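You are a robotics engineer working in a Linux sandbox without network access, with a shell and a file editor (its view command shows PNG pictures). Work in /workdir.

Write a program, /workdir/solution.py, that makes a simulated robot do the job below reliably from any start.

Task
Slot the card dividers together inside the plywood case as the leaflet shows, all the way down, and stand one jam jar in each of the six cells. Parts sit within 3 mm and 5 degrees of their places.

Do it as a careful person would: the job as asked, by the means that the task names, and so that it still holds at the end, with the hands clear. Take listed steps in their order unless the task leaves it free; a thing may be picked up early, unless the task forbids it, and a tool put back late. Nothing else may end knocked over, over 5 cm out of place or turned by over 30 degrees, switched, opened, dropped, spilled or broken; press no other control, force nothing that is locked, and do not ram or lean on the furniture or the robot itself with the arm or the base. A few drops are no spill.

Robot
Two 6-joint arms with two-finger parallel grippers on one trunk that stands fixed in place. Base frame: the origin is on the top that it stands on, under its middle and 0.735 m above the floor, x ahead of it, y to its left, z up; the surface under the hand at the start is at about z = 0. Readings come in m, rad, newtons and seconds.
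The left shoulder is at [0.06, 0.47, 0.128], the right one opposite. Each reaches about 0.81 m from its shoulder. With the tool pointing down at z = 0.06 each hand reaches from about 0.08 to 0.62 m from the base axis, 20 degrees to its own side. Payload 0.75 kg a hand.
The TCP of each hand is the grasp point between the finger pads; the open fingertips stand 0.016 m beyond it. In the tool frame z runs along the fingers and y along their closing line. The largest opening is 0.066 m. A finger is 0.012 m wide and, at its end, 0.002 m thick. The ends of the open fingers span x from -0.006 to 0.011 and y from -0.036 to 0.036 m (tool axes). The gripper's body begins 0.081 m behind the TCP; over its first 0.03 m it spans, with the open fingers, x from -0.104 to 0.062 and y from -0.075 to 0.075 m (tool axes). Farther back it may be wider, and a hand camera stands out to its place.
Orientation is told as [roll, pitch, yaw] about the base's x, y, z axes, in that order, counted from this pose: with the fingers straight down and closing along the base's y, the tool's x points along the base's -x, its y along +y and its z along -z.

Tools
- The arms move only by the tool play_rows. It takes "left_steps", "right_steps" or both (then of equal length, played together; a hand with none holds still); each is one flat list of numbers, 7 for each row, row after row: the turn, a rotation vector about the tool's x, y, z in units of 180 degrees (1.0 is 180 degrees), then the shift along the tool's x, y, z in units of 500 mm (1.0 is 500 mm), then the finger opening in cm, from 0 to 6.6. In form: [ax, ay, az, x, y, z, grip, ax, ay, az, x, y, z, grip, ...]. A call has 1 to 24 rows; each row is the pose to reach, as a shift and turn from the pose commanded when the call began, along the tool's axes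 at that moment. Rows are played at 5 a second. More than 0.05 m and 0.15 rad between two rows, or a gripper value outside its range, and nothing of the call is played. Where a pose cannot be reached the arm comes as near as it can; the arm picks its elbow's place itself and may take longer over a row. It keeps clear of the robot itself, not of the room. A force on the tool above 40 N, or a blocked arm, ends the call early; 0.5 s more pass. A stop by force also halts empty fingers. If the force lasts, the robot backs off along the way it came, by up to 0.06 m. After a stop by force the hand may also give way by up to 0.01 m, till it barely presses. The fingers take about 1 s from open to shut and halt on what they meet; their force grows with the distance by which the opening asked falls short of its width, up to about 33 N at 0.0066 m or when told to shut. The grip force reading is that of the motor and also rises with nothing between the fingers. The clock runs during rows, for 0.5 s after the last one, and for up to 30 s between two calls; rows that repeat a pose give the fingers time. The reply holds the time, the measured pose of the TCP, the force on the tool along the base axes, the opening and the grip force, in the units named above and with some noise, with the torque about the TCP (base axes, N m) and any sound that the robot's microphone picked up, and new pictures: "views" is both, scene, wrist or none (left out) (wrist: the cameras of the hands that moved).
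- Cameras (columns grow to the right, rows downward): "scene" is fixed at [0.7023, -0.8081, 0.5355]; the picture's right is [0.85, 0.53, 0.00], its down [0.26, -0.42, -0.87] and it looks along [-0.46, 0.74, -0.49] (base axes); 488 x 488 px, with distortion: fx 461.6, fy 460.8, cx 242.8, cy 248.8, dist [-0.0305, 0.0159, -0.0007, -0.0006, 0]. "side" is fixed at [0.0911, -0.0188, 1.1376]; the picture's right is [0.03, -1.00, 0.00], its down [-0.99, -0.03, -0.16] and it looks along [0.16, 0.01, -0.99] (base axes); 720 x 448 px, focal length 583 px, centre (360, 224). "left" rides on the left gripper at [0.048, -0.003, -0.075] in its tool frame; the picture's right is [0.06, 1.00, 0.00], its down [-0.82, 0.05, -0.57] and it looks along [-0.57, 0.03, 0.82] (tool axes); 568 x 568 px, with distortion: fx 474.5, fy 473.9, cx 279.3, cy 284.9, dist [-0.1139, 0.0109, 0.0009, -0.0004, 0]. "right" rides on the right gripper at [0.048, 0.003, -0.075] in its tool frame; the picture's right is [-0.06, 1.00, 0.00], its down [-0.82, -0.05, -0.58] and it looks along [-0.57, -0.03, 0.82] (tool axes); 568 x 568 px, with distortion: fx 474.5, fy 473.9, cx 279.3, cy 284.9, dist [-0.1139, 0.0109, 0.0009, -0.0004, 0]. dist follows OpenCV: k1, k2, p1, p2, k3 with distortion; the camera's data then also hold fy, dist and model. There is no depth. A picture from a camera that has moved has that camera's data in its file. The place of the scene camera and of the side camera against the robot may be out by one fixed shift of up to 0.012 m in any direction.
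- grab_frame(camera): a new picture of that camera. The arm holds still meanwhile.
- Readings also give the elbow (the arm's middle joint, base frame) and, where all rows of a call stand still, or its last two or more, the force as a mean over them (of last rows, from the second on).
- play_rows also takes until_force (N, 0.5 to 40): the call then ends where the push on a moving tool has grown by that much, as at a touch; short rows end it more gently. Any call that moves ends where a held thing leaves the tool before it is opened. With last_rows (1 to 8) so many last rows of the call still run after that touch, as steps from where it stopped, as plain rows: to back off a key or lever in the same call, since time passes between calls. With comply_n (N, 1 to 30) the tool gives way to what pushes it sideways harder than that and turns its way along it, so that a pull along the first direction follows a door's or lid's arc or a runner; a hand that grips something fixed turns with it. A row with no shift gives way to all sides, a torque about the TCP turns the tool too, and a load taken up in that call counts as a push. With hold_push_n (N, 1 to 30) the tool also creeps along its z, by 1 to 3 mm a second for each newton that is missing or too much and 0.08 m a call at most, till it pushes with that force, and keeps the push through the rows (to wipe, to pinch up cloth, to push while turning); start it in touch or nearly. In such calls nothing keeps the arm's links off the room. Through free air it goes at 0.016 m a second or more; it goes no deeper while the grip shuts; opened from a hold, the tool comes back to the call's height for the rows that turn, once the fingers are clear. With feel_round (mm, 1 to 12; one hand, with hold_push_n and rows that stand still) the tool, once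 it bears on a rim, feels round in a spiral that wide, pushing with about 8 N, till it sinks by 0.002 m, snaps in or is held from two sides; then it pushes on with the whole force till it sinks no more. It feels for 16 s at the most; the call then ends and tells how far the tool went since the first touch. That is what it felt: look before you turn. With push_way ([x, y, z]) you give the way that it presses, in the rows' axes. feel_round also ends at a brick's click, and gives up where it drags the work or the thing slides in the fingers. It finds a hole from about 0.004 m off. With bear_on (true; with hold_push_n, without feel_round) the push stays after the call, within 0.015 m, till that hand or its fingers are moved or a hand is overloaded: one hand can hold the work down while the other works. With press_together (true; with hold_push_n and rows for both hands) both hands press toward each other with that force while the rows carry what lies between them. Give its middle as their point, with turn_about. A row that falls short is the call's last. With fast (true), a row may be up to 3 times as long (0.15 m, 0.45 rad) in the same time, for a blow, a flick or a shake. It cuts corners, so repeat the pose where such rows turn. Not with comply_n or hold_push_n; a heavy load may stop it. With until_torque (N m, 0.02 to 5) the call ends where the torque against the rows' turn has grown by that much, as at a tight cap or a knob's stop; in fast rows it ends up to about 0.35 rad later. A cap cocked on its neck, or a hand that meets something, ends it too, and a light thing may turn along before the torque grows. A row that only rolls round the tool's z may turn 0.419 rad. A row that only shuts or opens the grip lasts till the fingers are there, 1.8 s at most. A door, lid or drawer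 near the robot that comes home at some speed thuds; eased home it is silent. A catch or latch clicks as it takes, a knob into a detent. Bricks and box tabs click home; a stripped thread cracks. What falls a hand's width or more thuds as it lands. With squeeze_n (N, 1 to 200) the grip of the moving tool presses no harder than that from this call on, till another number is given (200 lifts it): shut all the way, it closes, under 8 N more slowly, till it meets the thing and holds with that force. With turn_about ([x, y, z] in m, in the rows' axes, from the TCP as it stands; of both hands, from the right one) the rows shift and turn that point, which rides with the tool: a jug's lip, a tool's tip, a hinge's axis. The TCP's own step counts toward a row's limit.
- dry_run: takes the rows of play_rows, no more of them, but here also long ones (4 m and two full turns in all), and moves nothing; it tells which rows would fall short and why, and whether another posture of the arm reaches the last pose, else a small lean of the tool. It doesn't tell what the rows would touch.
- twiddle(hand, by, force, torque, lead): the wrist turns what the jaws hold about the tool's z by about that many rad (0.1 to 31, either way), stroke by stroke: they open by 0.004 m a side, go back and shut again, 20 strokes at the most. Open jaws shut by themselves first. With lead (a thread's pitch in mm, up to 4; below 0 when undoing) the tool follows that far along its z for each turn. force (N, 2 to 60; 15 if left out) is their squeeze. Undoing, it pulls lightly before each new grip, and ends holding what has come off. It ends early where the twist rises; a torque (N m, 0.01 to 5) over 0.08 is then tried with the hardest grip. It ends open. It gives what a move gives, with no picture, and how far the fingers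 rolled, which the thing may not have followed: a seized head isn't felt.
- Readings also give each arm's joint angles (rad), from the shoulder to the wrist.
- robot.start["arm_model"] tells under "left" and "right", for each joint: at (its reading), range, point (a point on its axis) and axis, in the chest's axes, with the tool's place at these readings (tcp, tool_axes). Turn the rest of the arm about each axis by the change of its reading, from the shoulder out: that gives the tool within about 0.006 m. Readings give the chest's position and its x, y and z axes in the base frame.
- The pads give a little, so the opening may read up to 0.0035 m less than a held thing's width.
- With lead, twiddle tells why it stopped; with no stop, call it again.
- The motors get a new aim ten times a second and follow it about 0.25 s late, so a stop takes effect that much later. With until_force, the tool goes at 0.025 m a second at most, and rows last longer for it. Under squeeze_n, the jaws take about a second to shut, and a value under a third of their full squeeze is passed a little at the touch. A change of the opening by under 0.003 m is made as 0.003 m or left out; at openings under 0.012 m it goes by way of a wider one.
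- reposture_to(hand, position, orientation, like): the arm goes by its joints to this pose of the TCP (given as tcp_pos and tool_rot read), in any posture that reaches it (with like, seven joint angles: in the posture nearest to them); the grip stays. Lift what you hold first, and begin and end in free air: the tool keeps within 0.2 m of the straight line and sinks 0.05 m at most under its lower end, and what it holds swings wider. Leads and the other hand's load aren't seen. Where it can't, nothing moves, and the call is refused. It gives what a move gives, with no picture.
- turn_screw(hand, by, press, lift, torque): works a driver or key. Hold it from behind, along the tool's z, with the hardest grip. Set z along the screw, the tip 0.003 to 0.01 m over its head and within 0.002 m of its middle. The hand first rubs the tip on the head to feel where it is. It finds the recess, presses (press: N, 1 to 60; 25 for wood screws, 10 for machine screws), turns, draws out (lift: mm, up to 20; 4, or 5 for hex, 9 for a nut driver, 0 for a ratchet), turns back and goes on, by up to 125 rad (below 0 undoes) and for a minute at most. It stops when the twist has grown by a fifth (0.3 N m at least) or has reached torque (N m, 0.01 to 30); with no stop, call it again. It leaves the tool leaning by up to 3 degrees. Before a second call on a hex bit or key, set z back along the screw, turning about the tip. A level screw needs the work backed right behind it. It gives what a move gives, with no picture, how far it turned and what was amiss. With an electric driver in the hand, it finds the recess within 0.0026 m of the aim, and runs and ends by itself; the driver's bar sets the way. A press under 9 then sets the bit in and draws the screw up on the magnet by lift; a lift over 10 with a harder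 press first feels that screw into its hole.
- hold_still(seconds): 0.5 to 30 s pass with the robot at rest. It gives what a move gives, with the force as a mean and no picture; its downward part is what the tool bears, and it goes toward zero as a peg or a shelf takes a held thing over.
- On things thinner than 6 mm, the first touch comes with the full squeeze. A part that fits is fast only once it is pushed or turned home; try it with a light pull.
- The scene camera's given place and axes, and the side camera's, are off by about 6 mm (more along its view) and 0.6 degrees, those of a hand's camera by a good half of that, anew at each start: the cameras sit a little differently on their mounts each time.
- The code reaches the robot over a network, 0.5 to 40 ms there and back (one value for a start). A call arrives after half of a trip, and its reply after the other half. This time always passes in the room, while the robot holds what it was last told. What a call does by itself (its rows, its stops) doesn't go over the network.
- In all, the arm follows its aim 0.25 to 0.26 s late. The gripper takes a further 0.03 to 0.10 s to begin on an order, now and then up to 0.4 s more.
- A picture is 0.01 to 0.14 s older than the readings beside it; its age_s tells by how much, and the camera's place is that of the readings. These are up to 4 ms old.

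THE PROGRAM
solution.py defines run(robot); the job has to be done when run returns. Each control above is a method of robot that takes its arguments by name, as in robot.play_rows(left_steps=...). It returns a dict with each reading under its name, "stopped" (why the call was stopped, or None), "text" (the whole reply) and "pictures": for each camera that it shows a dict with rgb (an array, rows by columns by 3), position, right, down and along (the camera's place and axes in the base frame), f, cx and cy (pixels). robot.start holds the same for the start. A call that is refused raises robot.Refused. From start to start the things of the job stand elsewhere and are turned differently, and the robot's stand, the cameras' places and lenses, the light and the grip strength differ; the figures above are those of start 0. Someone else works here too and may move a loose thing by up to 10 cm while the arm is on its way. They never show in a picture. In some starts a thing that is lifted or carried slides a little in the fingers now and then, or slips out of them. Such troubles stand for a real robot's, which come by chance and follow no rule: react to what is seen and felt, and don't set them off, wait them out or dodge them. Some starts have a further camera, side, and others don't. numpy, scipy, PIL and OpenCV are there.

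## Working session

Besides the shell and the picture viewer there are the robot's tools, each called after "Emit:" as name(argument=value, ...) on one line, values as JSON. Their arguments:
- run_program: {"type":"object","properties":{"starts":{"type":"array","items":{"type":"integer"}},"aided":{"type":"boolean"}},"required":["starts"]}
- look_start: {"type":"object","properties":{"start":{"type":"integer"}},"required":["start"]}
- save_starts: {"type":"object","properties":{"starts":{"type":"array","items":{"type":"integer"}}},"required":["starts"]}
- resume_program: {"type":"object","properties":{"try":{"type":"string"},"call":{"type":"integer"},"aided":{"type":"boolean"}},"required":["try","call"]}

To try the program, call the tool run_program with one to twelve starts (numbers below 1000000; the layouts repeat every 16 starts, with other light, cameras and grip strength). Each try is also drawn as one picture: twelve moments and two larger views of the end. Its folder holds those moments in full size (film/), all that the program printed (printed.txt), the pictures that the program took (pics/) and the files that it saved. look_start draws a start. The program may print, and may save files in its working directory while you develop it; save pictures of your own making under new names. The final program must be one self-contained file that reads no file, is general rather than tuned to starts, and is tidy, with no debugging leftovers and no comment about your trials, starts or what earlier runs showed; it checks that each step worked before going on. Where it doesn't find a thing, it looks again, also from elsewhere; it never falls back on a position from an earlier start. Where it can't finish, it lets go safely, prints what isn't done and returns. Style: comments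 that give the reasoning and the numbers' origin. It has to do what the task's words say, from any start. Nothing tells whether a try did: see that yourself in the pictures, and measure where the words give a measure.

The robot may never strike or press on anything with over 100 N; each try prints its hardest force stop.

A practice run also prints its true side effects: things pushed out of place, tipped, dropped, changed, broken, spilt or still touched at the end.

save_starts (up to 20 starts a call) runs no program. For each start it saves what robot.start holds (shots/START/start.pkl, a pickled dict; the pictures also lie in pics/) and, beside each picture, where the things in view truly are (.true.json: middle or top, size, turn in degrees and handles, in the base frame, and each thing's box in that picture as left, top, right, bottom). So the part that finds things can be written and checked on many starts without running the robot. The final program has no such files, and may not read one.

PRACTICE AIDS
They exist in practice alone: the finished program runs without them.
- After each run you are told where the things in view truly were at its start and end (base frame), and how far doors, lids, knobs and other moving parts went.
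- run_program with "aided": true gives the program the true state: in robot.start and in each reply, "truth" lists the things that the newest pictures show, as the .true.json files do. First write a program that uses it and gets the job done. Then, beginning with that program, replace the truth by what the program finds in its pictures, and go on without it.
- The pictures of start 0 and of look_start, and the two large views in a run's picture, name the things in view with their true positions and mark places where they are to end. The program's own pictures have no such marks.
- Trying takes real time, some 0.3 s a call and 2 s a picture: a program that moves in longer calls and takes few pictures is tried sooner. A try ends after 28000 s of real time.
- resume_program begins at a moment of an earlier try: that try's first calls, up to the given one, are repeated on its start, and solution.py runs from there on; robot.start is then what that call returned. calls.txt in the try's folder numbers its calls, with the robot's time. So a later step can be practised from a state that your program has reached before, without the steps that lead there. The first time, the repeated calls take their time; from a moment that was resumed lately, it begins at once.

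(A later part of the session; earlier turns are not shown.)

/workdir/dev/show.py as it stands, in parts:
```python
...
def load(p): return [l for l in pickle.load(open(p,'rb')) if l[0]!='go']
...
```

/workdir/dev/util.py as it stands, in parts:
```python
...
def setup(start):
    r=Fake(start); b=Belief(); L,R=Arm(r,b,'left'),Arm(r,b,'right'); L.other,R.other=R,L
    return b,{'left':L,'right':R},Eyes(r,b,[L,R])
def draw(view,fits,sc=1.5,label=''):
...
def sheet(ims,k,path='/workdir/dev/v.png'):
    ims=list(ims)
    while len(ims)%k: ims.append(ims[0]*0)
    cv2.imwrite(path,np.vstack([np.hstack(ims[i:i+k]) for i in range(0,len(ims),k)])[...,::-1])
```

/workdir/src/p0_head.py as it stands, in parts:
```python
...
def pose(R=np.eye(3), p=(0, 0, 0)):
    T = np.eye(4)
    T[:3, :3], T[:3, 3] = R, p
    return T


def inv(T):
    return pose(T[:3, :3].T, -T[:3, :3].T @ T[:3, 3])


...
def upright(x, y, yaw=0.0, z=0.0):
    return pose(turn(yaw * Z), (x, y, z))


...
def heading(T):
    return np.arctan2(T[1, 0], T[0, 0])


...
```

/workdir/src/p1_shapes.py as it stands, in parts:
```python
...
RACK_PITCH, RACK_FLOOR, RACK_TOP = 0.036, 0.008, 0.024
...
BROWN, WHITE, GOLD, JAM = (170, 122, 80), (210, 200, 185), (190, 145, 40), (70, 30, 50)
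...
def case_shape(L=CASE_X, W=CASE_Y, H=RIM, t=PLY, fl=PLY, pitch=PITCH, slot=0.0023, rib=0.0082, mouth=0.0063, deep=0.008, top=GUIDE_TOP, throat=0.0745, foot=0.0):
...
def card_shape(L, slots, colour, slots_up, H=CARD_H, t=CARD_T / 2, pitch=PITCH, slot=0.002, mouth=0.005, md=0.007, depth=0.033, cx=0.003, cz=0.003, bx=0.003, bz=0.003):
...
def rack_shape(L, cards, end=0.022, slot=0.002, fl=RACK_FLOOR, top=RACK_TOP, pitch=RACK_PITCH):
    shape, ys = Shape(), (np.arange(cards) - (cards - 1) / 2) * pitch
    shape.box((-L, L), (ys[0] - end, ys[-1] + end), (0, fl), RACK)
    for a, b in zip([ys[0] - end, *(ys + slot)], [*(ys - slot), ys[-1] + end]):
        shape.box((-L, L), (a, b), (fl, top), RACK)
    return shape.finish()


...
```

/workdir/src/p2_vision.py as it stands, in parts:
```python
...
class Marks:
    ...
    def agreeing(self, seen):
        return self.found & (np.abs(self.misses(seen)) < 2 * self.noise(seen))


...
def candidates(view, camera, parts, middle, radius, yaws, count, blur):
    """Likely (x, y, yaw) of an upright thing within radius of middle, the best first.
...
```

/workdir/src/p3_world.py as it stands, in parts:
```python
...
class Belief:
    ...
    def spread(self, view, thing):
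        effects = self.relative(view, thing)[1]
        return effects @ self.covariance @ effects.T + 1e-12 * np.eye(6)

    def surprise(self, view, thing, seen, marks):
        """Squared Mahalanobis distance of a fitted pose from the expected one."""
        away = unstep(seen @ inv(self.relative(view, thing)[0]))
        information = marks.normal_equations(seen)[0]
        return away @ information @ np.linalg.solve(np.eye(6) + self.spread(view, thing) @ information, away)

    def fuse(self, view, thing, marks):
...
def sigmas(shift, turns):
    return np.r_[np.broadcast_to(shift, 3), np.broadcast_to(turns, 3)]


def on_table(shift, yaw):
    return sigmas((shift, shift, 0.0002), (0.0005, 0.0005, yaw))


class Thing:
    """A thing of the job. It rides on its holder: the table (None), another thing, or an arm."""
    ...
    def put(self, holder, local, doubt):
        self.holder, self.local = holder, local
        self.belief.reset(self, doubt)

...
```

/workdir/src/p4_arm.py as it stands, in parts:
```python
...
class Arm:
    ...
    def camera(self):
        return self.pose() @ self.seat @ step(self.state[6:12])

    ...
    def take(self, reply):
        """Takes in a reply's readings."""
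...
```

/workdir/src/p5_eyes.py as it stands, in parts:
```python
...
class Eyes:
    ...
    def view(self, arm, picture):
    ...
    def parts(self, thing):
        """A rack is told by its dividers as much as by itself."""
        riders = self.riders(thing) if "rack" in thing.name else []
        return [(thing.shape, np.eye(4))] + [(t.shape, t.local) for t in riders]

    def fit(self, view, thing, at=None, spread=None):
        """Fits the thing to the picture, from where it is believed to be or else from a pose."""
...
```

```bash
cd /workdir && cat src/p4_arm.py src/p5_eyes.py && cat dev/util.py dev/t7.py dev/build.py
```

```text
# ---------------------------------------------------------------- the arms

# From robot.start["arm_model"]. The joints here: waist, shoulder, elbow, forearm roll, wrist, roll.
ELBOW, FOREARM, HAND = np.array([0.06, 0.0, 0.3]), 0.3, 0.1997
JOINT_LOW = np.array([-3.05, -1.81, 0.2, -3.05, 0.1, -3.05])    # elbow and wrist stay on one branch
JOINT_HIGH = np.array([3.05, 1.22, 3.1, 3.05, 2.199, 3.05])
STRETCH = 0.598    # of the 0.606 from shoulder to wrist; nearer to straight, the elbow races

# Friction holds a joint short of its command. LAG is command minus reading at rest, the mean
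# of both ways of moving (the shoulder sags); BAND is half the difference between these.
LAG = np.array([0.0, -0.007, -0.002, 0.0, -0.001, 0.0])
BAND = np.array([0.0032, 0.012, 0.0055, 0.0035, 0.0035, 0.003])
NEAR = np.array([0.0011, 0.0025, 0.0018, 0.0025, 0.0025, 0.003])    # each about 0.5 mm at the fingers
OPEN = 0.066


class Arm:
    """One arm. Poses are true ones: the readings with the estimated joint offsets added."""

    # State: six joint offsets (the fingers lie 2 to 6 degrees off), the camera's seat (a few mm,
    # more along its view, and 0.3 degrees), and a rest that changes with posture and load.
    DOUBT = np.r_[0.025, 0.012, 0.012, 0.05, 0.04, 0.04, 0.003, 0.003, 0.007, 0.005, 0.005, 0.005]
    REST = sigmas(0.0004, 0.0015)

    def __init__(self, robot, belief, side):
        self.robot, self.belief, self.side = robot, belief, side
        start = robot.start
        self.shoulder = np.array(start["arm_model"][side]["point"][1]) + start["chest position"]
        self.state, self.other, self.read = np.zeros(18), None, None
        belief.reset(self, np.r_[self.DOUBT, self.REST])
        self.take(start)
        picture = start["pictures"][side]
        axes = Rotation.from_matrix(np.c_[picture["right"], picture["down"], picture["along"]]).as_matrix()
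        self.seat = inv(self.read) @ pose(axes, picture["position"])
        self.command, self.lag, self.way = self.joints.copy(), LAG.copy(), np.zeros(6)
        self.grip = self.width

    # -- kinematics

    def frames(self, q):
        """The frames after each joint, and the tool's."""
        T, frames = pose(p=self.shoulder), []
        for axis, angle, link in zip((Z, Y, Y, Z, Y, Z), q, (0 * Z, 0 * Z, ELBOW, 0 * Z, FOREARM * Z, 0 * Z)):
            T = T @ pose(turn(angle * axis), link)
            frames.append(T)
        return frames + [T @ pose(p=HAND * Z)]

    def solve(self, T):
        """Joints for a pose of the tool, and by how much the wrist is out of reach (if above 0)."""
        wrist = T[:3, 3] - HAND * T[:3, 2] - self.shoulder
        out, waist = np.hypot(*wrist[:2]), np.arctan2(wrist[1], wrist[0])
        excess = np.linalg.norm(wrist) - STRETCH
        if excess > 0:
            out = np.sqrt(max(STRETCH ** 2 - wrist[2] ** 2, 0))
        a, b, d = np.linalg.norm(ELBOW), FOREARM, np.clip(np.hypot(out, wrist[2]), 0.1, STRETCH)
        upper = np.arctan2(out, wrist[2]) - np.arccos((a * a + d * d - b * b) / (2 * a * d))
        fore = upper + np.pi - np.arccos((a * a + b * b - d * d) / (2 * a * b))
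        shoulder = upper - np.arctan2(ELBOW[0], ELBOW[2])
        M = turn(-fore * Y) @ turn(-waist * Z) @ T[:3, :3]
        return np.array([waist, shoulder, fore - shoulder, np.arctan2(M[1, 2], M[0, 2]),
                         np.arccos(np.clip(M[2, 2], -1, 1)), np.arctan2(M[2, 1], -M[2, 0])]), excess

    def joints_for(self, T):
        """The readings at which the tool is truly at T."""
        return self.solve(T @ inv(step(self.state[12:])))[0] - self.state[:6]

    def room(self, T):
        """How far inside the reach the pose lies; below 0 it is out, or a joint is at its end."""
        q, excess = self.solve(T)
        q = q - self.state[:6]
        ends = min((q - JOINT_LOW).min(), (JOINT_HIGH - q).min()) - 0.06
        axis = np.hypot(*(T[:3, 3] - HAND * T[:3, 2] - self.shoulder)[:2]) - 0.13    # the waist's axis
        return min(-excess, 0.2 * ends, axis, 0.2 * (1.5 - abs(q[3])), 0.2 * (q[4] - 0.4))

    # -- its part in the belief

    def pose(self):
        return self.frames(self.joints + self.state[:6])[-1] @ step(self.state[12:])

    def camera(self):
        return self.pose() @ self.seat @ step(self.state[6:12])

    def effects(self, camera=False):
        frames = self.frames(self.joints + self.state[:6])
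        axes = [T[:3, k] for T, k in zip(frames, (2, 1, 1, 2, 1, 2))]
        joints = np.array([np.r_[np.cross(T[:3, 3], axis), axis] for T, axis in zip(frames, axes)]).T
        return self.belief.effects(self, np.c_[joints, camera * adjoint(self.camera()), adjoint(frames[-1])])

    def nudge(self, change):
        self.state += change

    def take(self, reply):
        """Takes in a reply's readings."""
        R = Rotation.from_euler("xyz", reply[self.side + "_tool_rot"]).as_matrix() @ FINGERS_DOWN
        read = pose(R, reply[self.side + "_tcp_pos"])
        if self.read is not None:    # the rest is forgotten over 0.15 m or 0.7 rad
            moved = unstep(inv(self.read) @ read)
            kept = np.exp(-np.linalg.norm(moved[:3]) / 0.15 - np.linalg.norm(moved[3:]) / 0.7)
            block = self.belief.blocks[self]
            self.belief.fade(slice(block.stop - 6, block.stop), kept, self.REST * np.sqrt(1 - kept ** 2))
            self.state[12:] *= kept
        # The pose is told more finely than the joints, so they are refined to fit it.
        q = np.array(reply[self.side + "_joint angles"])[[0, 1, 3, 4, 5, 6]]
        q = q * ((-1, 1, 1, -1, 1, -1) if self.side == "left" else 1)
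        fine, excess = self.solve(read)
        self.joints = fine if excess < 0 and np.abs(fine - q).max() < 0.02 else q
        self.read, self.width = read, reply[self.side + "_grip_width"]

    # -- moving

    def play(self, commands):
        """Plays joint commands as rows. False if the robot stopped or fell short of them."""
        rows, last = [], self.command
        for q in commands:    # a row may be 0.05 m and 0.15 rad long
            gap = unstep(inv(self.frames(last)[-1]) @ self.frames(q)[-1])
            count = int(max(np.linalg.norm(gap[:3]) / 0.04, np.linalg.norm(gap[3:]) / 0.125)) + 1
            rows += list(np.linspace(last, q, count + 1)[1:])
            last = q
        while rows:
            back = inv(self.frames(self.command)[-1])
            # A rotation vector is ambiguous at half a turn, so a call turns by less.
            batch = list(itertools.takewhile(lambda q: np.abs(q - self.command).sum() < 2.9, rows[:24]))
            rows, flat = rows[len(batch):], []
            for q in batch:
                move = unstep(back @ self.frames(q)[-1])
                flat += [*(move[3:] / np.pi), *(move[:3] / 0.5), 100 * min(self.grip, OPEN)]
            reply = self.robot.play_rows(**{self.side + "_steps": [float(v) for v in flat]})
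            self.take(reply)
            self.other.take(reply)
            self.command = batch[-1]
            astray = np.linalg.norm(self.frames(self.command)[-1][:3, 3] - self.read[:3, 3]) > 0.06
            if reply["stopped"] or "short" in reply["text"] or astray:
                self.command, self.lag, self.way = self.joints + LAG, LAG.copy(), np.zeros(6)
                return False
        return True

    def follow(self, path, learn=True):
        """Follows true poses. Each joint is led by its friction's band in the way that it moves."""
        before, commands = self.joints.copy(), []
        lead, way = before.copy(), np.zeros(6)
        for T in path:
            q = self.joints_for(T)
            moves = np.abs(q - lead) > NEAR
            way, lead = np.where(moves, np.sign(q - lead), way), np.where(moves, q, lead)
            commands.append(np.clip(np.where(way == 0, before, q) + self.lag + way * BAND,
                                    JOINT_LOW + 0.02, JOINT_HIGH - 0.02))
        if not self.play(commands + commands[-1:]):
            return False
        if learn:
            # A joint that moved rests at its band's edge; one that stuck lies somewhere inside.
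            lag = self.command - self.joints
            moved = (way != 0) & (np.abs(self.joints - before) > 0.001)
            inside = np.clip(self.lag, lag - BAND, lag + BAND) + 0.0015 * way
            self.lag = np.where(moved, self.lag + 0.7 * (lag - way * BAND - self.lag), inside)
        return True

    def line(self, goal, stride=0.012, learn=True):
        """Straight to a pose near by."""
        start = self.pose()
        shift, angle = goal[:3, 3] - start[:3, 3], unstep(inv(start) @ goal)[3:]
        count = int(max(np.linalg.norm(shift) / stride, np.linalg.norm(angle) / 0.06)) + 1
        return self.follow([pose(start[:3, :3] @ turn(s * angle), start[:3, 3] + s * shift)
                            for s in eased(count)], learn)

    def arc(self, start, goal, parts):
        """Poses on the way between two: round the waist, and never rolling through the roll's stop."""
        ends = []
        for T in (start, goal):
            x, y = T[:2, 3] - self.shoulder[:2]
            roll, pitch, yaw = Rotation.from_matrix(T[:3, :3] @ FINGERS_DOWN).as_euler("xyz")
            q = self.solve(T)[0]
            yaw = q[0] - q[5] + wrap(yaw - q[0] + q[5])
            ends.append(np.array([np.hypot(x, y), np.arctan2(y, x), T[2, 3], yaw, -pitch, roll]))
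        for s in parts:
            out, bearing, z, *angles = ends[0] + s * (ends[1] - ends[0])
            yield pose(tool_axes(*angles), (*(self.shoulder[:2] + out * np.array([np.cos(bearing), np.sin(bearing)])), z))

    def swing(self, goal, stride=0.03):
        start = self.pose()
        angle = np.abs(self.solve(goal)[0] - self.solve(start)[0]).max()
        count = int(max(np.linalg.norm(goal[:3, 3] - start[:3, 3]) / stride, angle / (3.3 * stride))) + 2
        return self.follow(list(self.arc(start, goal, eased(count))))

    def miss(self, goal, points):
        """The farthest that some points of the tool lie from their aim, sideways; height counts half."""
        return np.linalg.norm((carry(self.pose(), points) - carry(goal, points)) * (1, 1, 0.4), axis=1).max()

    def settle(self, goal, points, within=0.0009):
        """Nudges the joints till the points are that near their aim."""
        for _ in range(7):
            if self.miss(goal, points) < within:
                break
            if not self.line(goal):
                return False
        return True

    def set_grip(self, width):
        self.grip = width
        return self.play([self.command] * 3)


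def eased(count):
    """Fractions of a way, with a soft start and end so that the arm doesn't ring."""
    if count == 1:
        return np.ones(1)
    steps = np.r_[0.3, 0.7, np.ones(count - 1), 0.6, 0.25]
    return np.cumsum(steps) / steps.sum()


# ---------------------------------------------------------------- looking

class Eyes:
    """Takes pictures and keeps the things' poses up to date."""

    def __init__(self, robot, belief, arms):
        self.robot, self.belief, self.arms, self.things = robot, belief, arms, []

    def shoot(self, *arms):
        # A picture is up to 0.14 s older than the readings, so the arms first come to rest.
        reply = self.robot.hold_still(seconds=0.6)
        for arm in self.arms:
            arm.take(reply)
        return [self.view(arm, self.robot.grab_frame(camera=arm.side)["pictures"][arm.side]) for arm in arms]

    def view(self, arm, picture):
        view, hands = View(picture, arm), []
        for each in self.arms:
            shape = Shape()
            for part in hand_parts(each.width)[:4 if each is arm else None]:
                shape.hull(part)
            hands.append((shape.finish(), inv(arm.camera()) @ each.pose()))
        # The fingers are 0.09 m from the camera, so its seat's doubt moves them by many pixels.
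        seat = np.sqrt(np.diag(self.belief.covariance)[self.belief.blocks[arm]][6:8].max())
        view.blank_out(hands, 8 + seat * view.f[0] / 0.09)
        return view

    def riders(self, thing):
        return [t for t in self.things if t.holder is thing]

    def parts(self, thing):
        """A rack is told by its dividers as much as by itself."""
        riders = self.riders(thing) if "rack" in thing.name else []
        return [(thing.shape, np.eye(4))] + [(t.shape, t.local) for t in riders]

    def fit(self, view, thing, at=None, spread=None):
        """Fits the thing to the picture, from where it is believed to be or else from a pose."""
        camera, parts = view.arm.camera(), self.parts(thing)
        family = [(thing.shape, np.eye(4))] + [(t.shape, t.local) for t in self.riders(thing)]
        others = [(t.shape, t.pose()) for t in self.things
                  if t.local is not None and t is not thing and t.holder is not thing]
        at = thing.pose() if at is None else at

        def marks_at(seen):
            # On the table a thing stays upright: there it is the camera that is taken to be off.
            eye = at @ inv(seen) if thing.holder is None else camera
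            return Marks(view, parts, seen, eye, others + [(shape, eye @ seen @ T) for shape, T in family])

        return align(marks_at, inv(camera) @ at, self.belief.spread(view, thing) if spread is None else spread)


import sys,pickle,time; sys.path.insert(0,'/workdir/dev')
from lib import *
np.set_printoptions(linewidth=200,suppress=True,precision=2)
class Fake:
    def __init__(s,start): s.start=start
def setup(start):
    r=Fake(start); b=Belief(); L,R=Arm(r,b,'left'),Arm(r,b,'right'); L.other,R.other=R,L
    return b,{'left':L,'right':R},Eyes(r,b,[L,R])
def draw(view,fits,sc=1.5,label=''):
    im=view.rgb.copy(); im[~view.free]=im[~view.free]//2+np.array([0,0,50],np.uint8)
    im=cv2.resize(im,None,fx=sc,fy=sc,interpolation=cv2.INTER_CUBIC)
    for f in fits:
        if f is None: continue
        seen,m=f[:2]
        for u,o,g in zip(view.pixels(carry(seen,m.points)),m.found,m.agreeing(seen)):
            cv2.circle(im,tuple(np.rint(((u+.5)*sc-.5)*8).astype(int).tolist()),int(7*sc),(0,255,0) if g else (255,255,0) if o else (255,0,0),-1,cv2.LINE_AA,3)
    im=np.ascontiguousarray(np.rot90(im,2)); cv2.putText(im,label,(5,20),0,0.6,(255,0,255),2); return im
def sheet(ims,k,path='/workdir/dev/v.png'):
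    ims=list(ims)
    while len(ims)%k: ims.append(ims[0]*0)
    cv2.imwrite(path,np.vstack([np.hstack(ims[i:i+k]) for i in range(0,len(ims),k)])[...,::-1])
from util import *
import lib
def calib(run,st,verbose=True,shape=None):
    log=pickle.load(open(f'runs/{run}/log.pkl','rb')); t=log[0][1]
    b,A,eyes=setup(pickle.load(open(f'shots/{st%16}/start.pkl','rb')))
    case=Thing(b,'case',shape or case_shape()); eyes.things.append(case); case.put(None,upright(*t['centre'][:2],np.radians(t['yaw'])),on_table(.01,.03))
    L=[l for l in log[1:] if l[0]!='go']; out=[]
    for side in A:
        l=[l for l in L if l[1]==side][0]; p=l[2]['pictures'][side]; A[side].take(l[3])
        A[side].seat=inv(A[side].read)@pose(Rotation.from_matrix(np.c_[p['right'],p['down'],p['along']]).as_matrix(),p['position'])
    L=L[0::3]+L[1::3]+L[2::3]
    for l in L:
        arm=A[l[1]]
        for a in A.values(): a.take(l[3])
        v=eyes.view(arm,l[2]['pictures'][l[1]]); t0=time.time()
        f=eyes.fit(v,case); q=f[1].agreeing(f[0]).mean(); how=''
        if q<0.7:
            for x,y,yaw in candidates(v,arm.camera(),eyes.parts(case),case.pose()[:2,3],0.07,heading(case.pose())+np.arange(-.15,.16,.05),3,0.004):
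                g=eyes.fit(v,case,upright(x,y,yaw),b.spread(v,case))
                if g and g[1].agreeing(g[0]).mean()>q+.05: f=g; q=g[1].agreeing(g[0]).mean(); how='searched'
        s=b.surprise(v,case,*f); pred=b.relative(v,case)[0]; e=unstep(inv(pred)@f[0])
        if verbose: print(l[0],len(f[1]),'q %.2f surprise %.1f'%(q,s),e[:3]*1000,np.degrees(e[3:]),how,'%.2f'%(time.time()-t0))
        if q>0.55: b.fuse(v,case,f[1])
        out.append((l,v,f,q,s))
    for a in A.values(): print(a.side,np.degrees(a.state[:6]),a.state[6:9]*1000,np.degrees(a.state[9:12]),'sd',np.sqrt(np.diag(b.covariance)[b.blocks[a]])[:12]*1000)
    print(case.pose()[:3,3]*1000,np.degrees(heading(case.pose())),t)
    return b,A,eyes,case,out
if __name__=='__main__':
    b,A,eyes,case,out=calib('004_start6',6,False)
    print(np.array([o[3] for o in out])); print(np.round([o[4] for o in out]))
    sheet([draw(o[1],[o[2]],1,'%s %.2f'%(o[0][0],o[3])) for o in sorted(out,key=lambda o:o[3])[:12:2]],3)
import sys,glob
parts=sorted(glob.glob('/workdir/src/p*.py'))
s=''.join(open(p).read() for p in parts)
open('/workdir/dev/lib.py','w').write(s)
extra=''.join(open(p).read() for p in sys.argv[1:])
open('/workdir/solution.py','w').write((s+extra).rstrip()+'\n')
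```

View /workdir/start0/pics/000_scene.png

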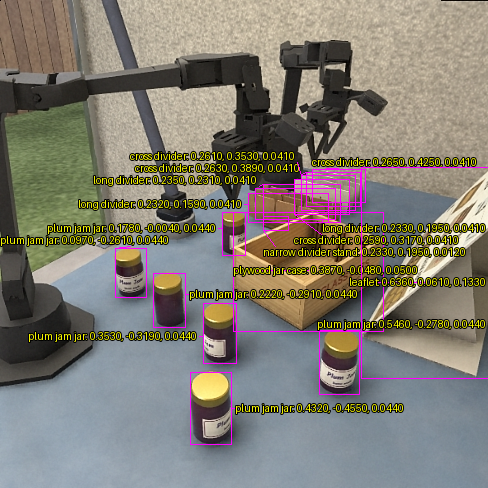

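```bash
cd /workdir && cat dev/ex2.py; cat dev/base0.py; cat dev/t2.py | head -80; python3 - <<'E'
import pickle
log=pickle.load(open('runs/003_start3/log.pkl','rb'))
print(type(log), len(log))
for l in log: print(l[0], l[1] if isinstance(l[1],str) else type(l[1]))
E
cat shots/3/pics/000_side.true.json 2>/dev/null | head -c 3000; ls shots/3 shots/3/pics
```

```text
def ik(side,p,R):
    sg=1 if side=='left' else -1
    sh=np.array([0.06,0.47*sg,0.128]); w=np.array(p)-0.1997*R[:,2]-sh
    az=np.arctan2(w[1],w[0]); r=np.hypot(w[0],w[1]); d=np.linalg.norm(w)
    a,b=0.3059,0.3
    if d>0.595: return None
    up=np.arctan2(r,w[2])-np.arccos((a*a+d*d-b*b)/(2*a*d)); fo=up+np.pi-np.arccos((a*a+b*b-d*d)/(2*a*b))
    F=Rot.from_euler('ZY',[az,fo]).as_matrix()
    M=F.T@R
    q6=np.arccos(M[2,2]); q5=np.arctan2(M[1,2],M[0,2]); q7=np.arctan2(M[2,1],-M[2,0])
    return np.array([az,up-0.1974,fo-up+0.1974,q5,q6,q7])
def run(robot):
    log=[]
    A={s:Arm(robot,s,log) for s in ('left','right')}
    rng=np.random.default_rng(1)
    t=[t for t in robot.start['truth'] if 'case' in t['name']][0]; c=np.array(t['centre']); print(t)
    log.append(('truth',t,robot.start['arm_model']))
    try:
      for side in ('left','right'):
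        o='right' if side=='left' else 'left'; sg=1 if side=='left' else -1
        A[o].go([0.3,-0.45*sg,0.3],rpy(0,0,0))
        arm=A[side]; n=0; last=None
        az=np.arctan2(c[1]-0.47*sg,c[0]-0.06)
        while n<36:
            if last is not None and n%3!=0:
                p=last[0]+rng.normal(0,0.012,3); R=Rot.from_rotvec(rng.normal(0,0.04,3)).as_matrix()@last[1]
            else:
                R=rpy(rng.normal(0,0.2),rng.uniform(-0.4,0.5),az+rng.uniform(-1.7,1.7))
                along=R@np.array([-0.57,0,0.82]); p=c+rng.normal(0,0.02,3)-along*rng.uniform(0.24,0.36)-R@np.array([0.048,0,-0.075])
            q=ik(side,p,R)
            if q is None or p[2]<0.17 or q[4]>2.1 or abs(q[5])>2.5 or p[0]>0.42 or (p-0.2*R[:,2])[0]<0.15 or p[0]<0.13: continue
            rv=Rot.from_matrix(arm.cR.T@R).as_rotvec()
            if np.linalg.norm(rv)>2.2: continue
            if any((lambda k: k is None or k[4]>2.15)(ik(side,arm.cp+(p-arm.cp)*f,arm.cR@Rot.from_rotvec(rv*f).as_matrix())) for f in (.25,.5,.75)): continue
            d=arm.go(p,R,quiet=True,hold=1); arm.pic('%s%d'%(side[0],n)); n+=1; last=(p,R)
    finally:
      pickle.dump(log,open('log.pkl','wb'))
import numpy as np, cv2, pickle, time
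from scipy.spatial.transform import Rotation as Rot
R0=np.diag([-1.,1,-1])
D=np.radians
def rpy(r,p,y): return Rot.from_euler('xyz',[r,p,y]).as_matrix()@R0
def reach(side,p,R):
    sh=np.array([0.06,0.47 if side=='left' else -0.47,0.128])
    return np.linalg.norm(np.array(p)-0.1997*R[:,2]-sh)
class Arm:
    def __init__(s,robot,side,log):
        s.r=robot; s.side=side; s.log=log; s.take(robot.start); s.cp=s.p.copy(); s.cR=s.R.copy(); s.g=6.6
    def take(s,d):
        s.d=d; s.p=np.array(d[s.side+'_tcp_pos']); s.R=rpy(*d[s.side+'_tool_rot'])
    def go(s,p,R,g=None,hold=0,step=0.045,quiet=False,**kw):
        p=np.array(p,float)
        assert reach(s.side,p,R)<0.595,reach(s.side,p,R)
        if g is not None: s.g=g
        rv=Rot.from_matrix(s.cR.T@R).as_rotvec(); dp=s.cR.T@(p-s.cp)
        n=max(1,int(np.ceil(max(np.linalg.norm(dp)/step,np.linalg.norm(rv)/0.14))))
        assert n+hold<=24,n
        rows=[]
        for i in list(range(1,n+1))+[n]*hold:
            rows+=list(rv*i/n/np.pi)+list(dp*i/n/0.5)+[s.g]
        d=s.r.play_rows(**{s.side+'_steps':[float(x) for x in rows]},**kw)
        s.take(d); s.cp=p; s.cR=R
        s.log.append(('go',s.side,{k:v for k,v in d.items() if k!='pictures'},p,R))
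        if not quiet: print(s.side,'go',np.round(p,4),'err',np.round((s.p-p)*1000,1),np.round(np.degrees(Rot.from_matrix(s.R@R.T).as_rotvec()),2),'F',d[s.side+'_force'],d['stopped'])
        assert np.linalg.norm(s.p-p)<0.03, d['text']
        return d
    def pic(s,name):
        d=s.r.grab_frame(camera=s.side)
        s.log.append((name,s.side,d,s.d)); return d
import sys,time; sys.path.insert(0,'dev')
from vis0 import *
par=dict(CASE); views=[]
for run in ('004_start9','004_start6','004_start27'):
    log=pickle.load(open(f'runs/{run}/log.pkl','rb')); t=log[0][1]; To=flat(*t['centre'][:2],np.radians(t['yaw']))
    objs=[(make_case(**par),To)]
    for l in [l for l in log[1:] if l[0]!='go']:
        cam=Cam(l[2]['pictures'][l[1]]); m=finger_mask(cam)
        T=coarse(cam,cam.T,objs,m,zs=(0,),span=70); T,obs,st=refine(cam,T,objs,m)
        cam.img=cam.img.astype(np.float16)
        views.append(dict(run=run,name=l[0],side=l[1],cam=cam,m=m,T=T,To=To,st=st,d={k:v for k,v in l[3].items() if k not in('pictures','truth')}))
    print(run,np.round([v['st']['good'] for v in views if v['run']==run],2))
for it in range(5):
    sh=make_case(**par); items=[]
    for v in views:
        if it<4 and v['st']['good']<0.45: continue
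        v['cam'].img=v['cam'].img.astype(np.float32)
        v['T'],obs,v['st']=refine(v['cam'],v['T'],[(sh,v['To'])],v['m'],rngs=(5,4) if it<2 else (4,2.5)); items.append((v['cam'],v['T'],v['To'],obs[0]))
        v['cam'].img=v['cam'].img.astype(np.float16)
    par=shape_step(items,make_case,par,[k for k in par if k!='L'])
    print({k:round(float(x)*1000,2) for k,x in par.items()},np.mean([v['st']['good'] for v in views]),np.median([v['st']['rms'] for v in views]))
pickle.dump([{k:(x.T if k=='cam' else x) for k,x in v.items() if k!='m'} for v in views],open('dev/views.pkl','wb'))
ims=[draw(c,T,[(sh,To)],[S],1.5) for c,T,To,S in [items[i] for i in (0,40,100,200)]]
cv2.imwrite('dev/v.png',np.vstack([np.hstack(ims[0:2]),np.hstack(ims[2:])])[...,::-1])
<class 'list'> 46
go left
case_top left
go left
case_top2 left
go left
case_al left
go left
case_al2 left
go left
case_al3 left
go left
case_al4 left
go left
case_al5 left
go left
case_al6 left
go left
go left
long left
go left
long2 left
go left
longside left
go left
longside2 left
go left
longside3 left
go left
go left
cross left
go left
cross2 left
go left
go left
crossside left
go left
crossside2 left
go left
go left
g5 left
go left
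g3 left
go left
g1.5 left
go left
g0 left
{"time_s": 0.0, "things": [{"name": "plywood jar case", "centre": [0.232, 0.098, 0.05], "size": [0.248, 0.186, 0.099], "yaw": 12.0, "tilt": 0, "foot_top_z": [0.0, 0.099], "box": [274, 140, 383, 280]}, {"name": "long divider", "centre": [0.299, 0.347, 0.041], "size": [0.228, 0.003, 0.066], "yaw": -27.0, "tilt": 0, "foot_top_z": [0.008, 0.074], "box": [179, 128, 247, 225]}, {"name": "long divider", "centre": [0.283, 0.315, 0.041], "size": [0.228, 0.003, 0.066], "yaw": -27.0, "tilt": 0, "foot_top_z": [0.008, 0.074], "box": [193, 136, 260, 233]}, {"name": "long divider", "centre": [0.267, 0.283, 0.041], "size": [0.228, 0.003, 0.066], "yaw": -27.0, "tilt": 0, "foot_top_z": [0.008, 0.074], "box": [208, 143, 274, 241]}, {"name": "cross divider", "centre": [0.306, 0.586, 0.041], "size": [0.164, 0.003, 0.066], "yaw": 5.0, "tilt": 0, "foot_top_z": [0.008, 0.074], "box": [92, 127, 115, 208]}, {"name": "cross divider", "centre": [0.309, 0.551, 0.041], "size": [0.164, 0.003, 0.066], "yaw": 5.0, "tilt": 0, "foot_top_z": [0.008, 0.074], "box": [110, 127, 131, 208]}, {"name": "cross divider", "centre": [0.312, 0.515, 0.041], "size": [0.164, 0.003, 0.066], "yaw": 5.0, "tilt": 0, "foot_top_z": [0.008, 0.074], "box": [127, 126, 147, 207]}, {"name": "cross divider", "centre": [0.315, 0.479, 0.041], "size": [0.164, 0.003, 0.066], "yaw": 5.0, "tilt": 0, "foot_top_z": [0.008, 0.074], "box": [145, 126, 163, 207]}, {"name": "plum jam jar", "centre": [0.167, -0.09, 0.044], "size": [0.054, 0.053, 0.088], "yaw": -28.0, "tilt": 0, "foot_top_z": [0.0, 0.088], "box": [403, 226, 433, 262]}, {"name": "plum jam jar", "centre": [0.105, -0.234, 0.044], "size": [0.054, 0.053, 0.088], "yaw": -156.0, "tilt": 0, "foot_top_z": [0.0, 0.088], "box": [472, 260, 507, 295]},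 {"name": "plum jam jar", "centre": [0.37, -0.329, 0.044], "size": [0.054, 0.053, 0.088], "yaw": 176.0, "tilt": 0, "foot_top_z": [0.0, 0.088], "box": [513, 140, 549, 179]}, {"name": "plum jam jar", "centre": [0.284, -0.193, 0.044], "size": [0.054, 0.053, 0.088], "yaw": 158.0, "tilt": 0, "foot_top_z": [0.0, 0.088], "box": [452, 175, 484, 213]}, {"name": "plum jam jar", "centre": [0.429, 0.142, 0.044], "size": [0.054, 0.053, 0.088], "yaw": -103.0, "tilt": 0, "foot_top_z": [0.0, 0.088], "box": [301, 106, 327, 145]}, {"name": "plum jam jar", "centre": [0.356, -0.086, 0.044], "size": [0.054, 0.053, 0.088], "yaw": -129.0, "tilt": 0, "foot_top_z": [0.0, 0.088], "box": [403, 141, 431, 180]}, {"name": "narrow divider stand", "centre": [0.283, 0.315, 0.012], "size": [0.116, 0.11, 0.024], "yaw": -117.0, "tilt": 0, "foot_top_z": [0.0, 0.024], "box": [202, 159, 268, 224]}, {"name": "masking tape roll", "centre": [0.7, -0.42, 0.012], "size": [0.1, 0.1, 0.024], "yaw": -65.0, "tilt": 0, "foot_top_z": [0.0, 0.024], "box": [536, 22, 581, 63]}]}shots/3:
pics
start.pkl

shots/3/pics:
000_left.json
000_left.png
000_left.true.json
000_right.json
000_right.png
000_right.true.json
000_scene.json
000_scene.png
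000_scene.true.json
000_side.json
000_side.png
000_side.true.json
```

```bash
cd /workdir && cat > dev/t8.py <<'E'
from util import *
log=pickle.load(open('runs/003_start3/log.pkl','rb'))
L={l[0]:l for l in log if l[0]!='go'}
sheet([np.rot90(L[k][2]['pictures']['left']['rgb'],2) for k in ('long','long2','longside','longside2','cross','crossside')],3)
E
cd /workdir && PYTHONPATH=dev python3 dev/t8.py
```

```text
Traceback (most recent call last):
  File "/workdir/dev/t8.py", line 1, in <module>
    from util import *
  File "/workdir/dev/util.py", line 2, in <module>
    from lib import *
  File "/workdir/dev/lib.py", line 13, in <module>
    import cv2
ModuleNotFoundError: No module named 'cv2'
```

View /workdir/dev/v.png

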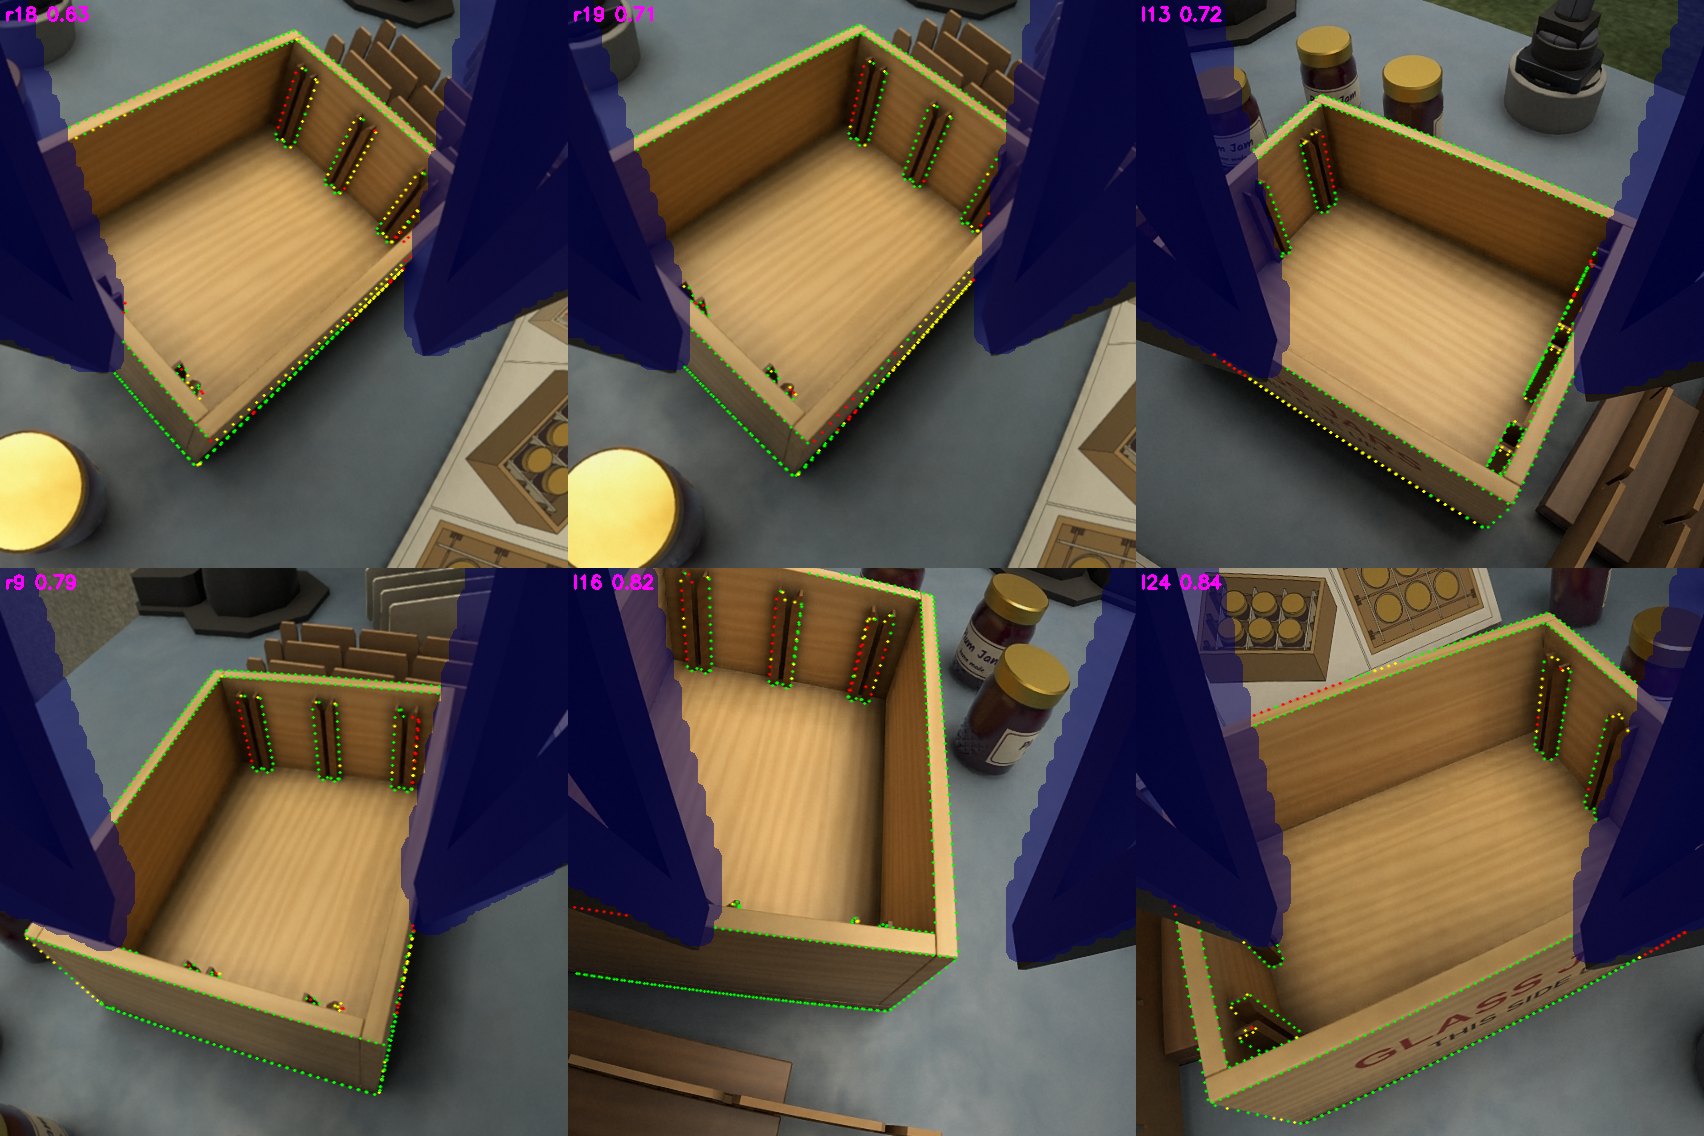

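```bash
cd /workdir && echo $PYTHONPATH; python3 - <<'E'
import json,glob,collections
S=collections.defaultdict(set)
for f in glob.glob('shots/*/pics/*.true.json'):
    for t in json.load(open(f))['things']: S[t['name']].add(tuple(t['size']))
for k,v in S.items(): print(k,v)
E
python3 dev/t8.py
```

```text
plywood jar case {(0.248, 0.186, 0.099)}
long divider {(0.228, 0.003, 0.066)}
cross divider {(0.164, 0.003, 0.066)}
plum jam jar {(0.054, 0.053, 0.088)}
narrow divider stand {(0.116, 0.11, 0.024)}
masking tape roll {(0.1, 0.1, 0.024)}
wide divider stand {(0.152, 0.1, 0.024)}
leaflet {(0.42, 0.193, 0.265)}
```

View /workdir/dev/v.png

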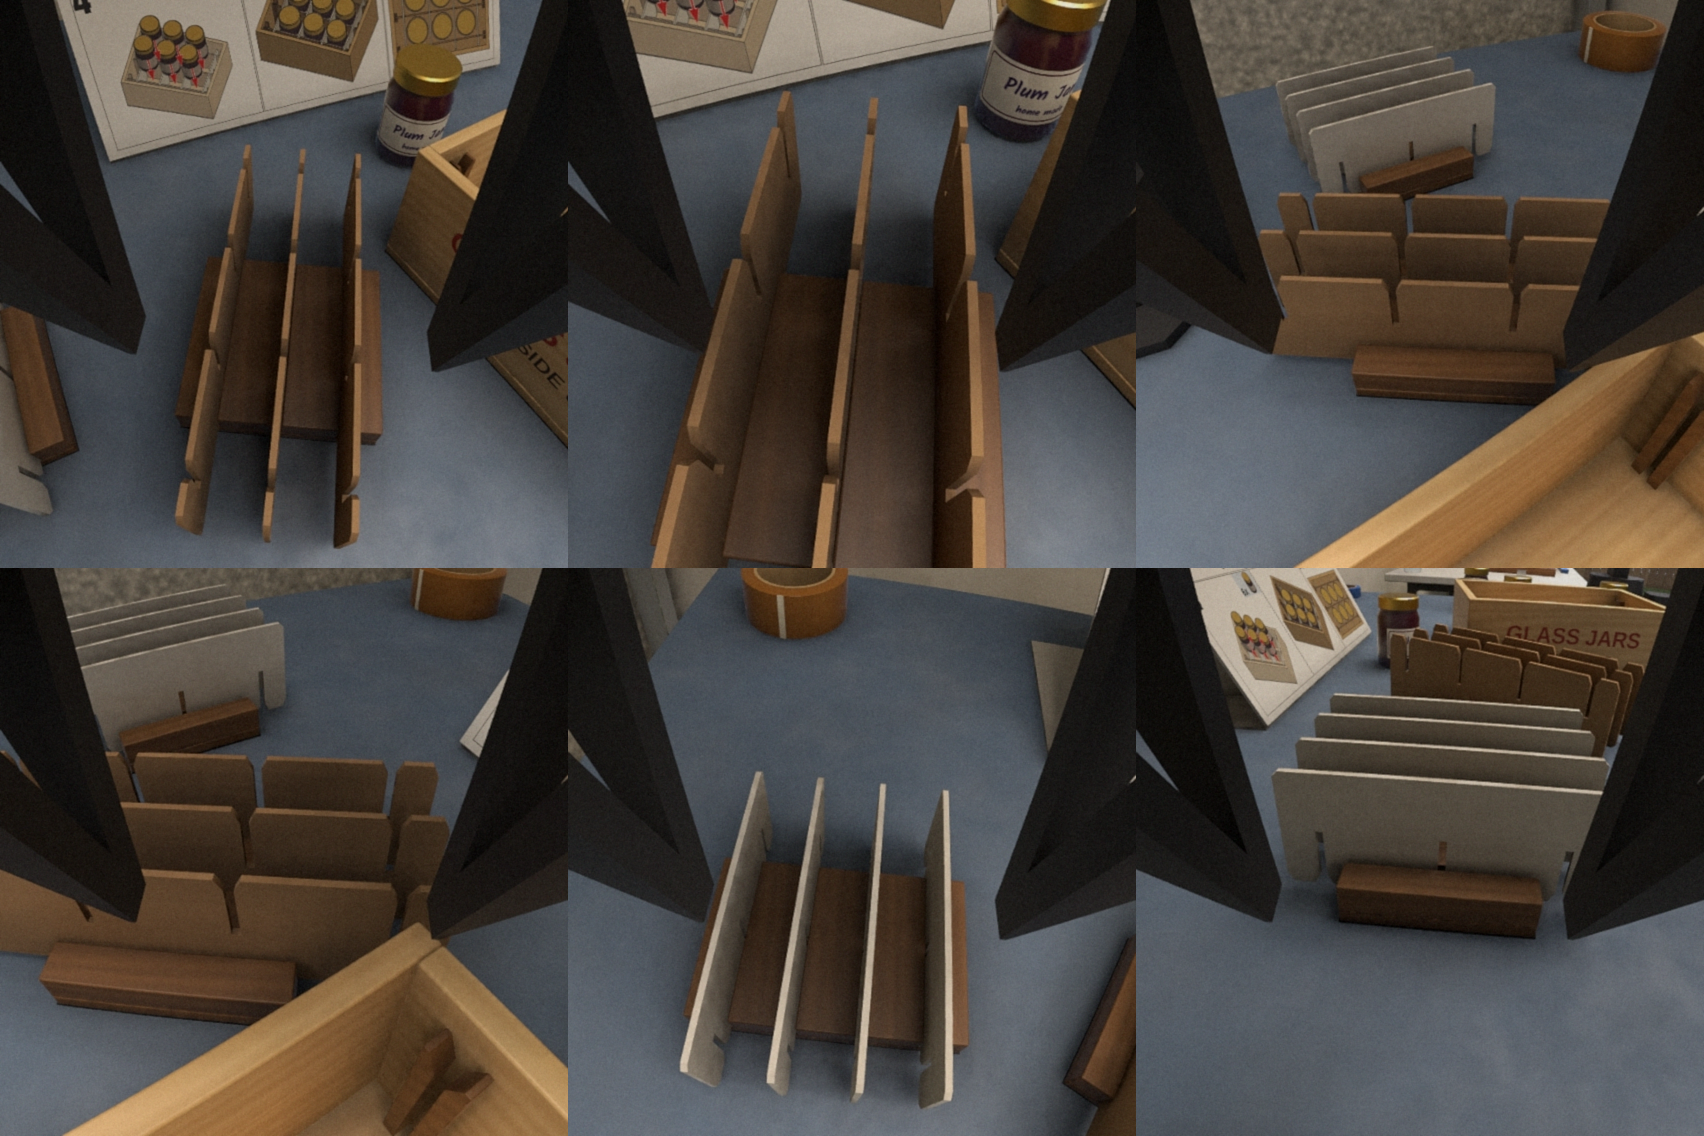

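```bash
cd /workdir && cat > dev/t9.py <<'E'
from util import *
log=pickle.load(open('runs/003_start3/log.pkl','rb'))
L={l[0]:l for l in log if l[0]!='go'}
b,A,eyes=setup(pickle.load(open('shots/3/start.pkl','rb')))
arm=A['left']
l=L['case_top']; p=l[2]['pictures']['left']; arm.take(l[3])
arm.seat=inv(arm.read)@pose(Rotation.from_matrix(np.c_[p['right'],p['down'],p['along']]).as_matrix(),p['position'])
case=Thing(b,'case',case_shape()); case.put(None,upright(.232,.098,np.radians(12)),on_table(.002,.01))
lr=Thing(b,'long rack',rack_shape(.055,3)); lr.put(None,upright(.283,.315,np.radians(-27)),on_table(.002,.01))
cr=Thing(b,'cross rack',rack_shape(.05,4)); cr.put(None,upright(.3105,.533,np.radians(5)),on_table(.002,.01))
eyes.things+=[case,lr,cr]
LS=card_shape(.114,4,BROWN,True); CS=card_shape(.082,3,WHITE,False)
for rack,n,S in((lr,3,LS),(cr,4,CS)):
    for i in range(n):
        c=Thing(b,'card',S); c.put(rack,pose(p=(0,(i-(n-1)/2)*RACK_PITCH,RACK_FLOOR)),sigmas(1e-4,1e-3)); eyes.things.append(c)
views={}
def go(name,thing,search=False):
    l=L[name]
    for a in A.values(): a.take(l[3])
    v=eyes.view(arm,l[2]['pictures']['left'])
    f=eyes.fit(v,thing); q=f[1].agreeing(f[0]).mean() if f else 0
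    if q<.7:
        for x,y,yaw in candidates(v,arm.camera(),eyes.parts(thing),thing.pose()[:2,3],0.05,heading(thing.pose())+np.arange(-.15,.16,.05),3,0.004):
            g=eyes.fit(v,thing,upright(x,y,yaw),b.spread(v,thing))
            if g and g[1].agreeing(g[0]).mean()>q+.05: f=g; q=g[1].agreeing(g[0]).mean()
    print(name,thing.name,'%.2f'%q,f and len(f[1]),f and '%.1f'%b.surprise(v,thing,*f))
    if q>.5: b.fuse(v,thing,f[1])
    views[name,thing.name]=(v,f)
    return v,f
for n in ['case_top','case_top2','case_al','case_al2','case_al3','case_al4','case_al5','case_al6']: go(n,case)
ims=[]
for n,t in [('long',lr),('long2',lr),('longside',lr),('longside2',lr),('longside3',lr),('cross',cr),('cross2',cr),('crossside',cr),('crossside2',cr)]:
    v,f=go(n,t); ims.append(draw(v,[f],1.3,n))
print(np.degrees(arm.state[:6]),arm.state[6:9]*1000)
if __name__=='__main__': sheet([ims[i] for i in (0,2,3,5,7,8)],3)
E
python3 dev/t9.py
```

```text
case_top case 0.89 322 4.4
case_top2 case 0.87 493 3.9
case_al case 0.85 255 2.0
case_al2 case 0.84 179 6.1
case_al3 case 0.83 188 4.0
case_al4 case 0.94 136 0.8
case_al5 case 0.97 145 0.7
case_al6 case 0.78 213 2.3
long long rack 0.93 726 9.4
long2 long rack 0.93 602 6.1
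longside long rack 0.91 432 2.3
longside2 long rack 0.87 409 4.8
longside3 long rack 0.86 490 0.5
cross cross rack 0.96 563 12.6
cross2 cross rack 0.97 615 7.7
crossside cross rack 0.91 440 7.8
crossside2 cross rack 0.93 310 8.8
[ 1.15 -0.17 -0.22 -2.05  2.03 -0.74] [ 0.27 -0.14 -5.71]
```

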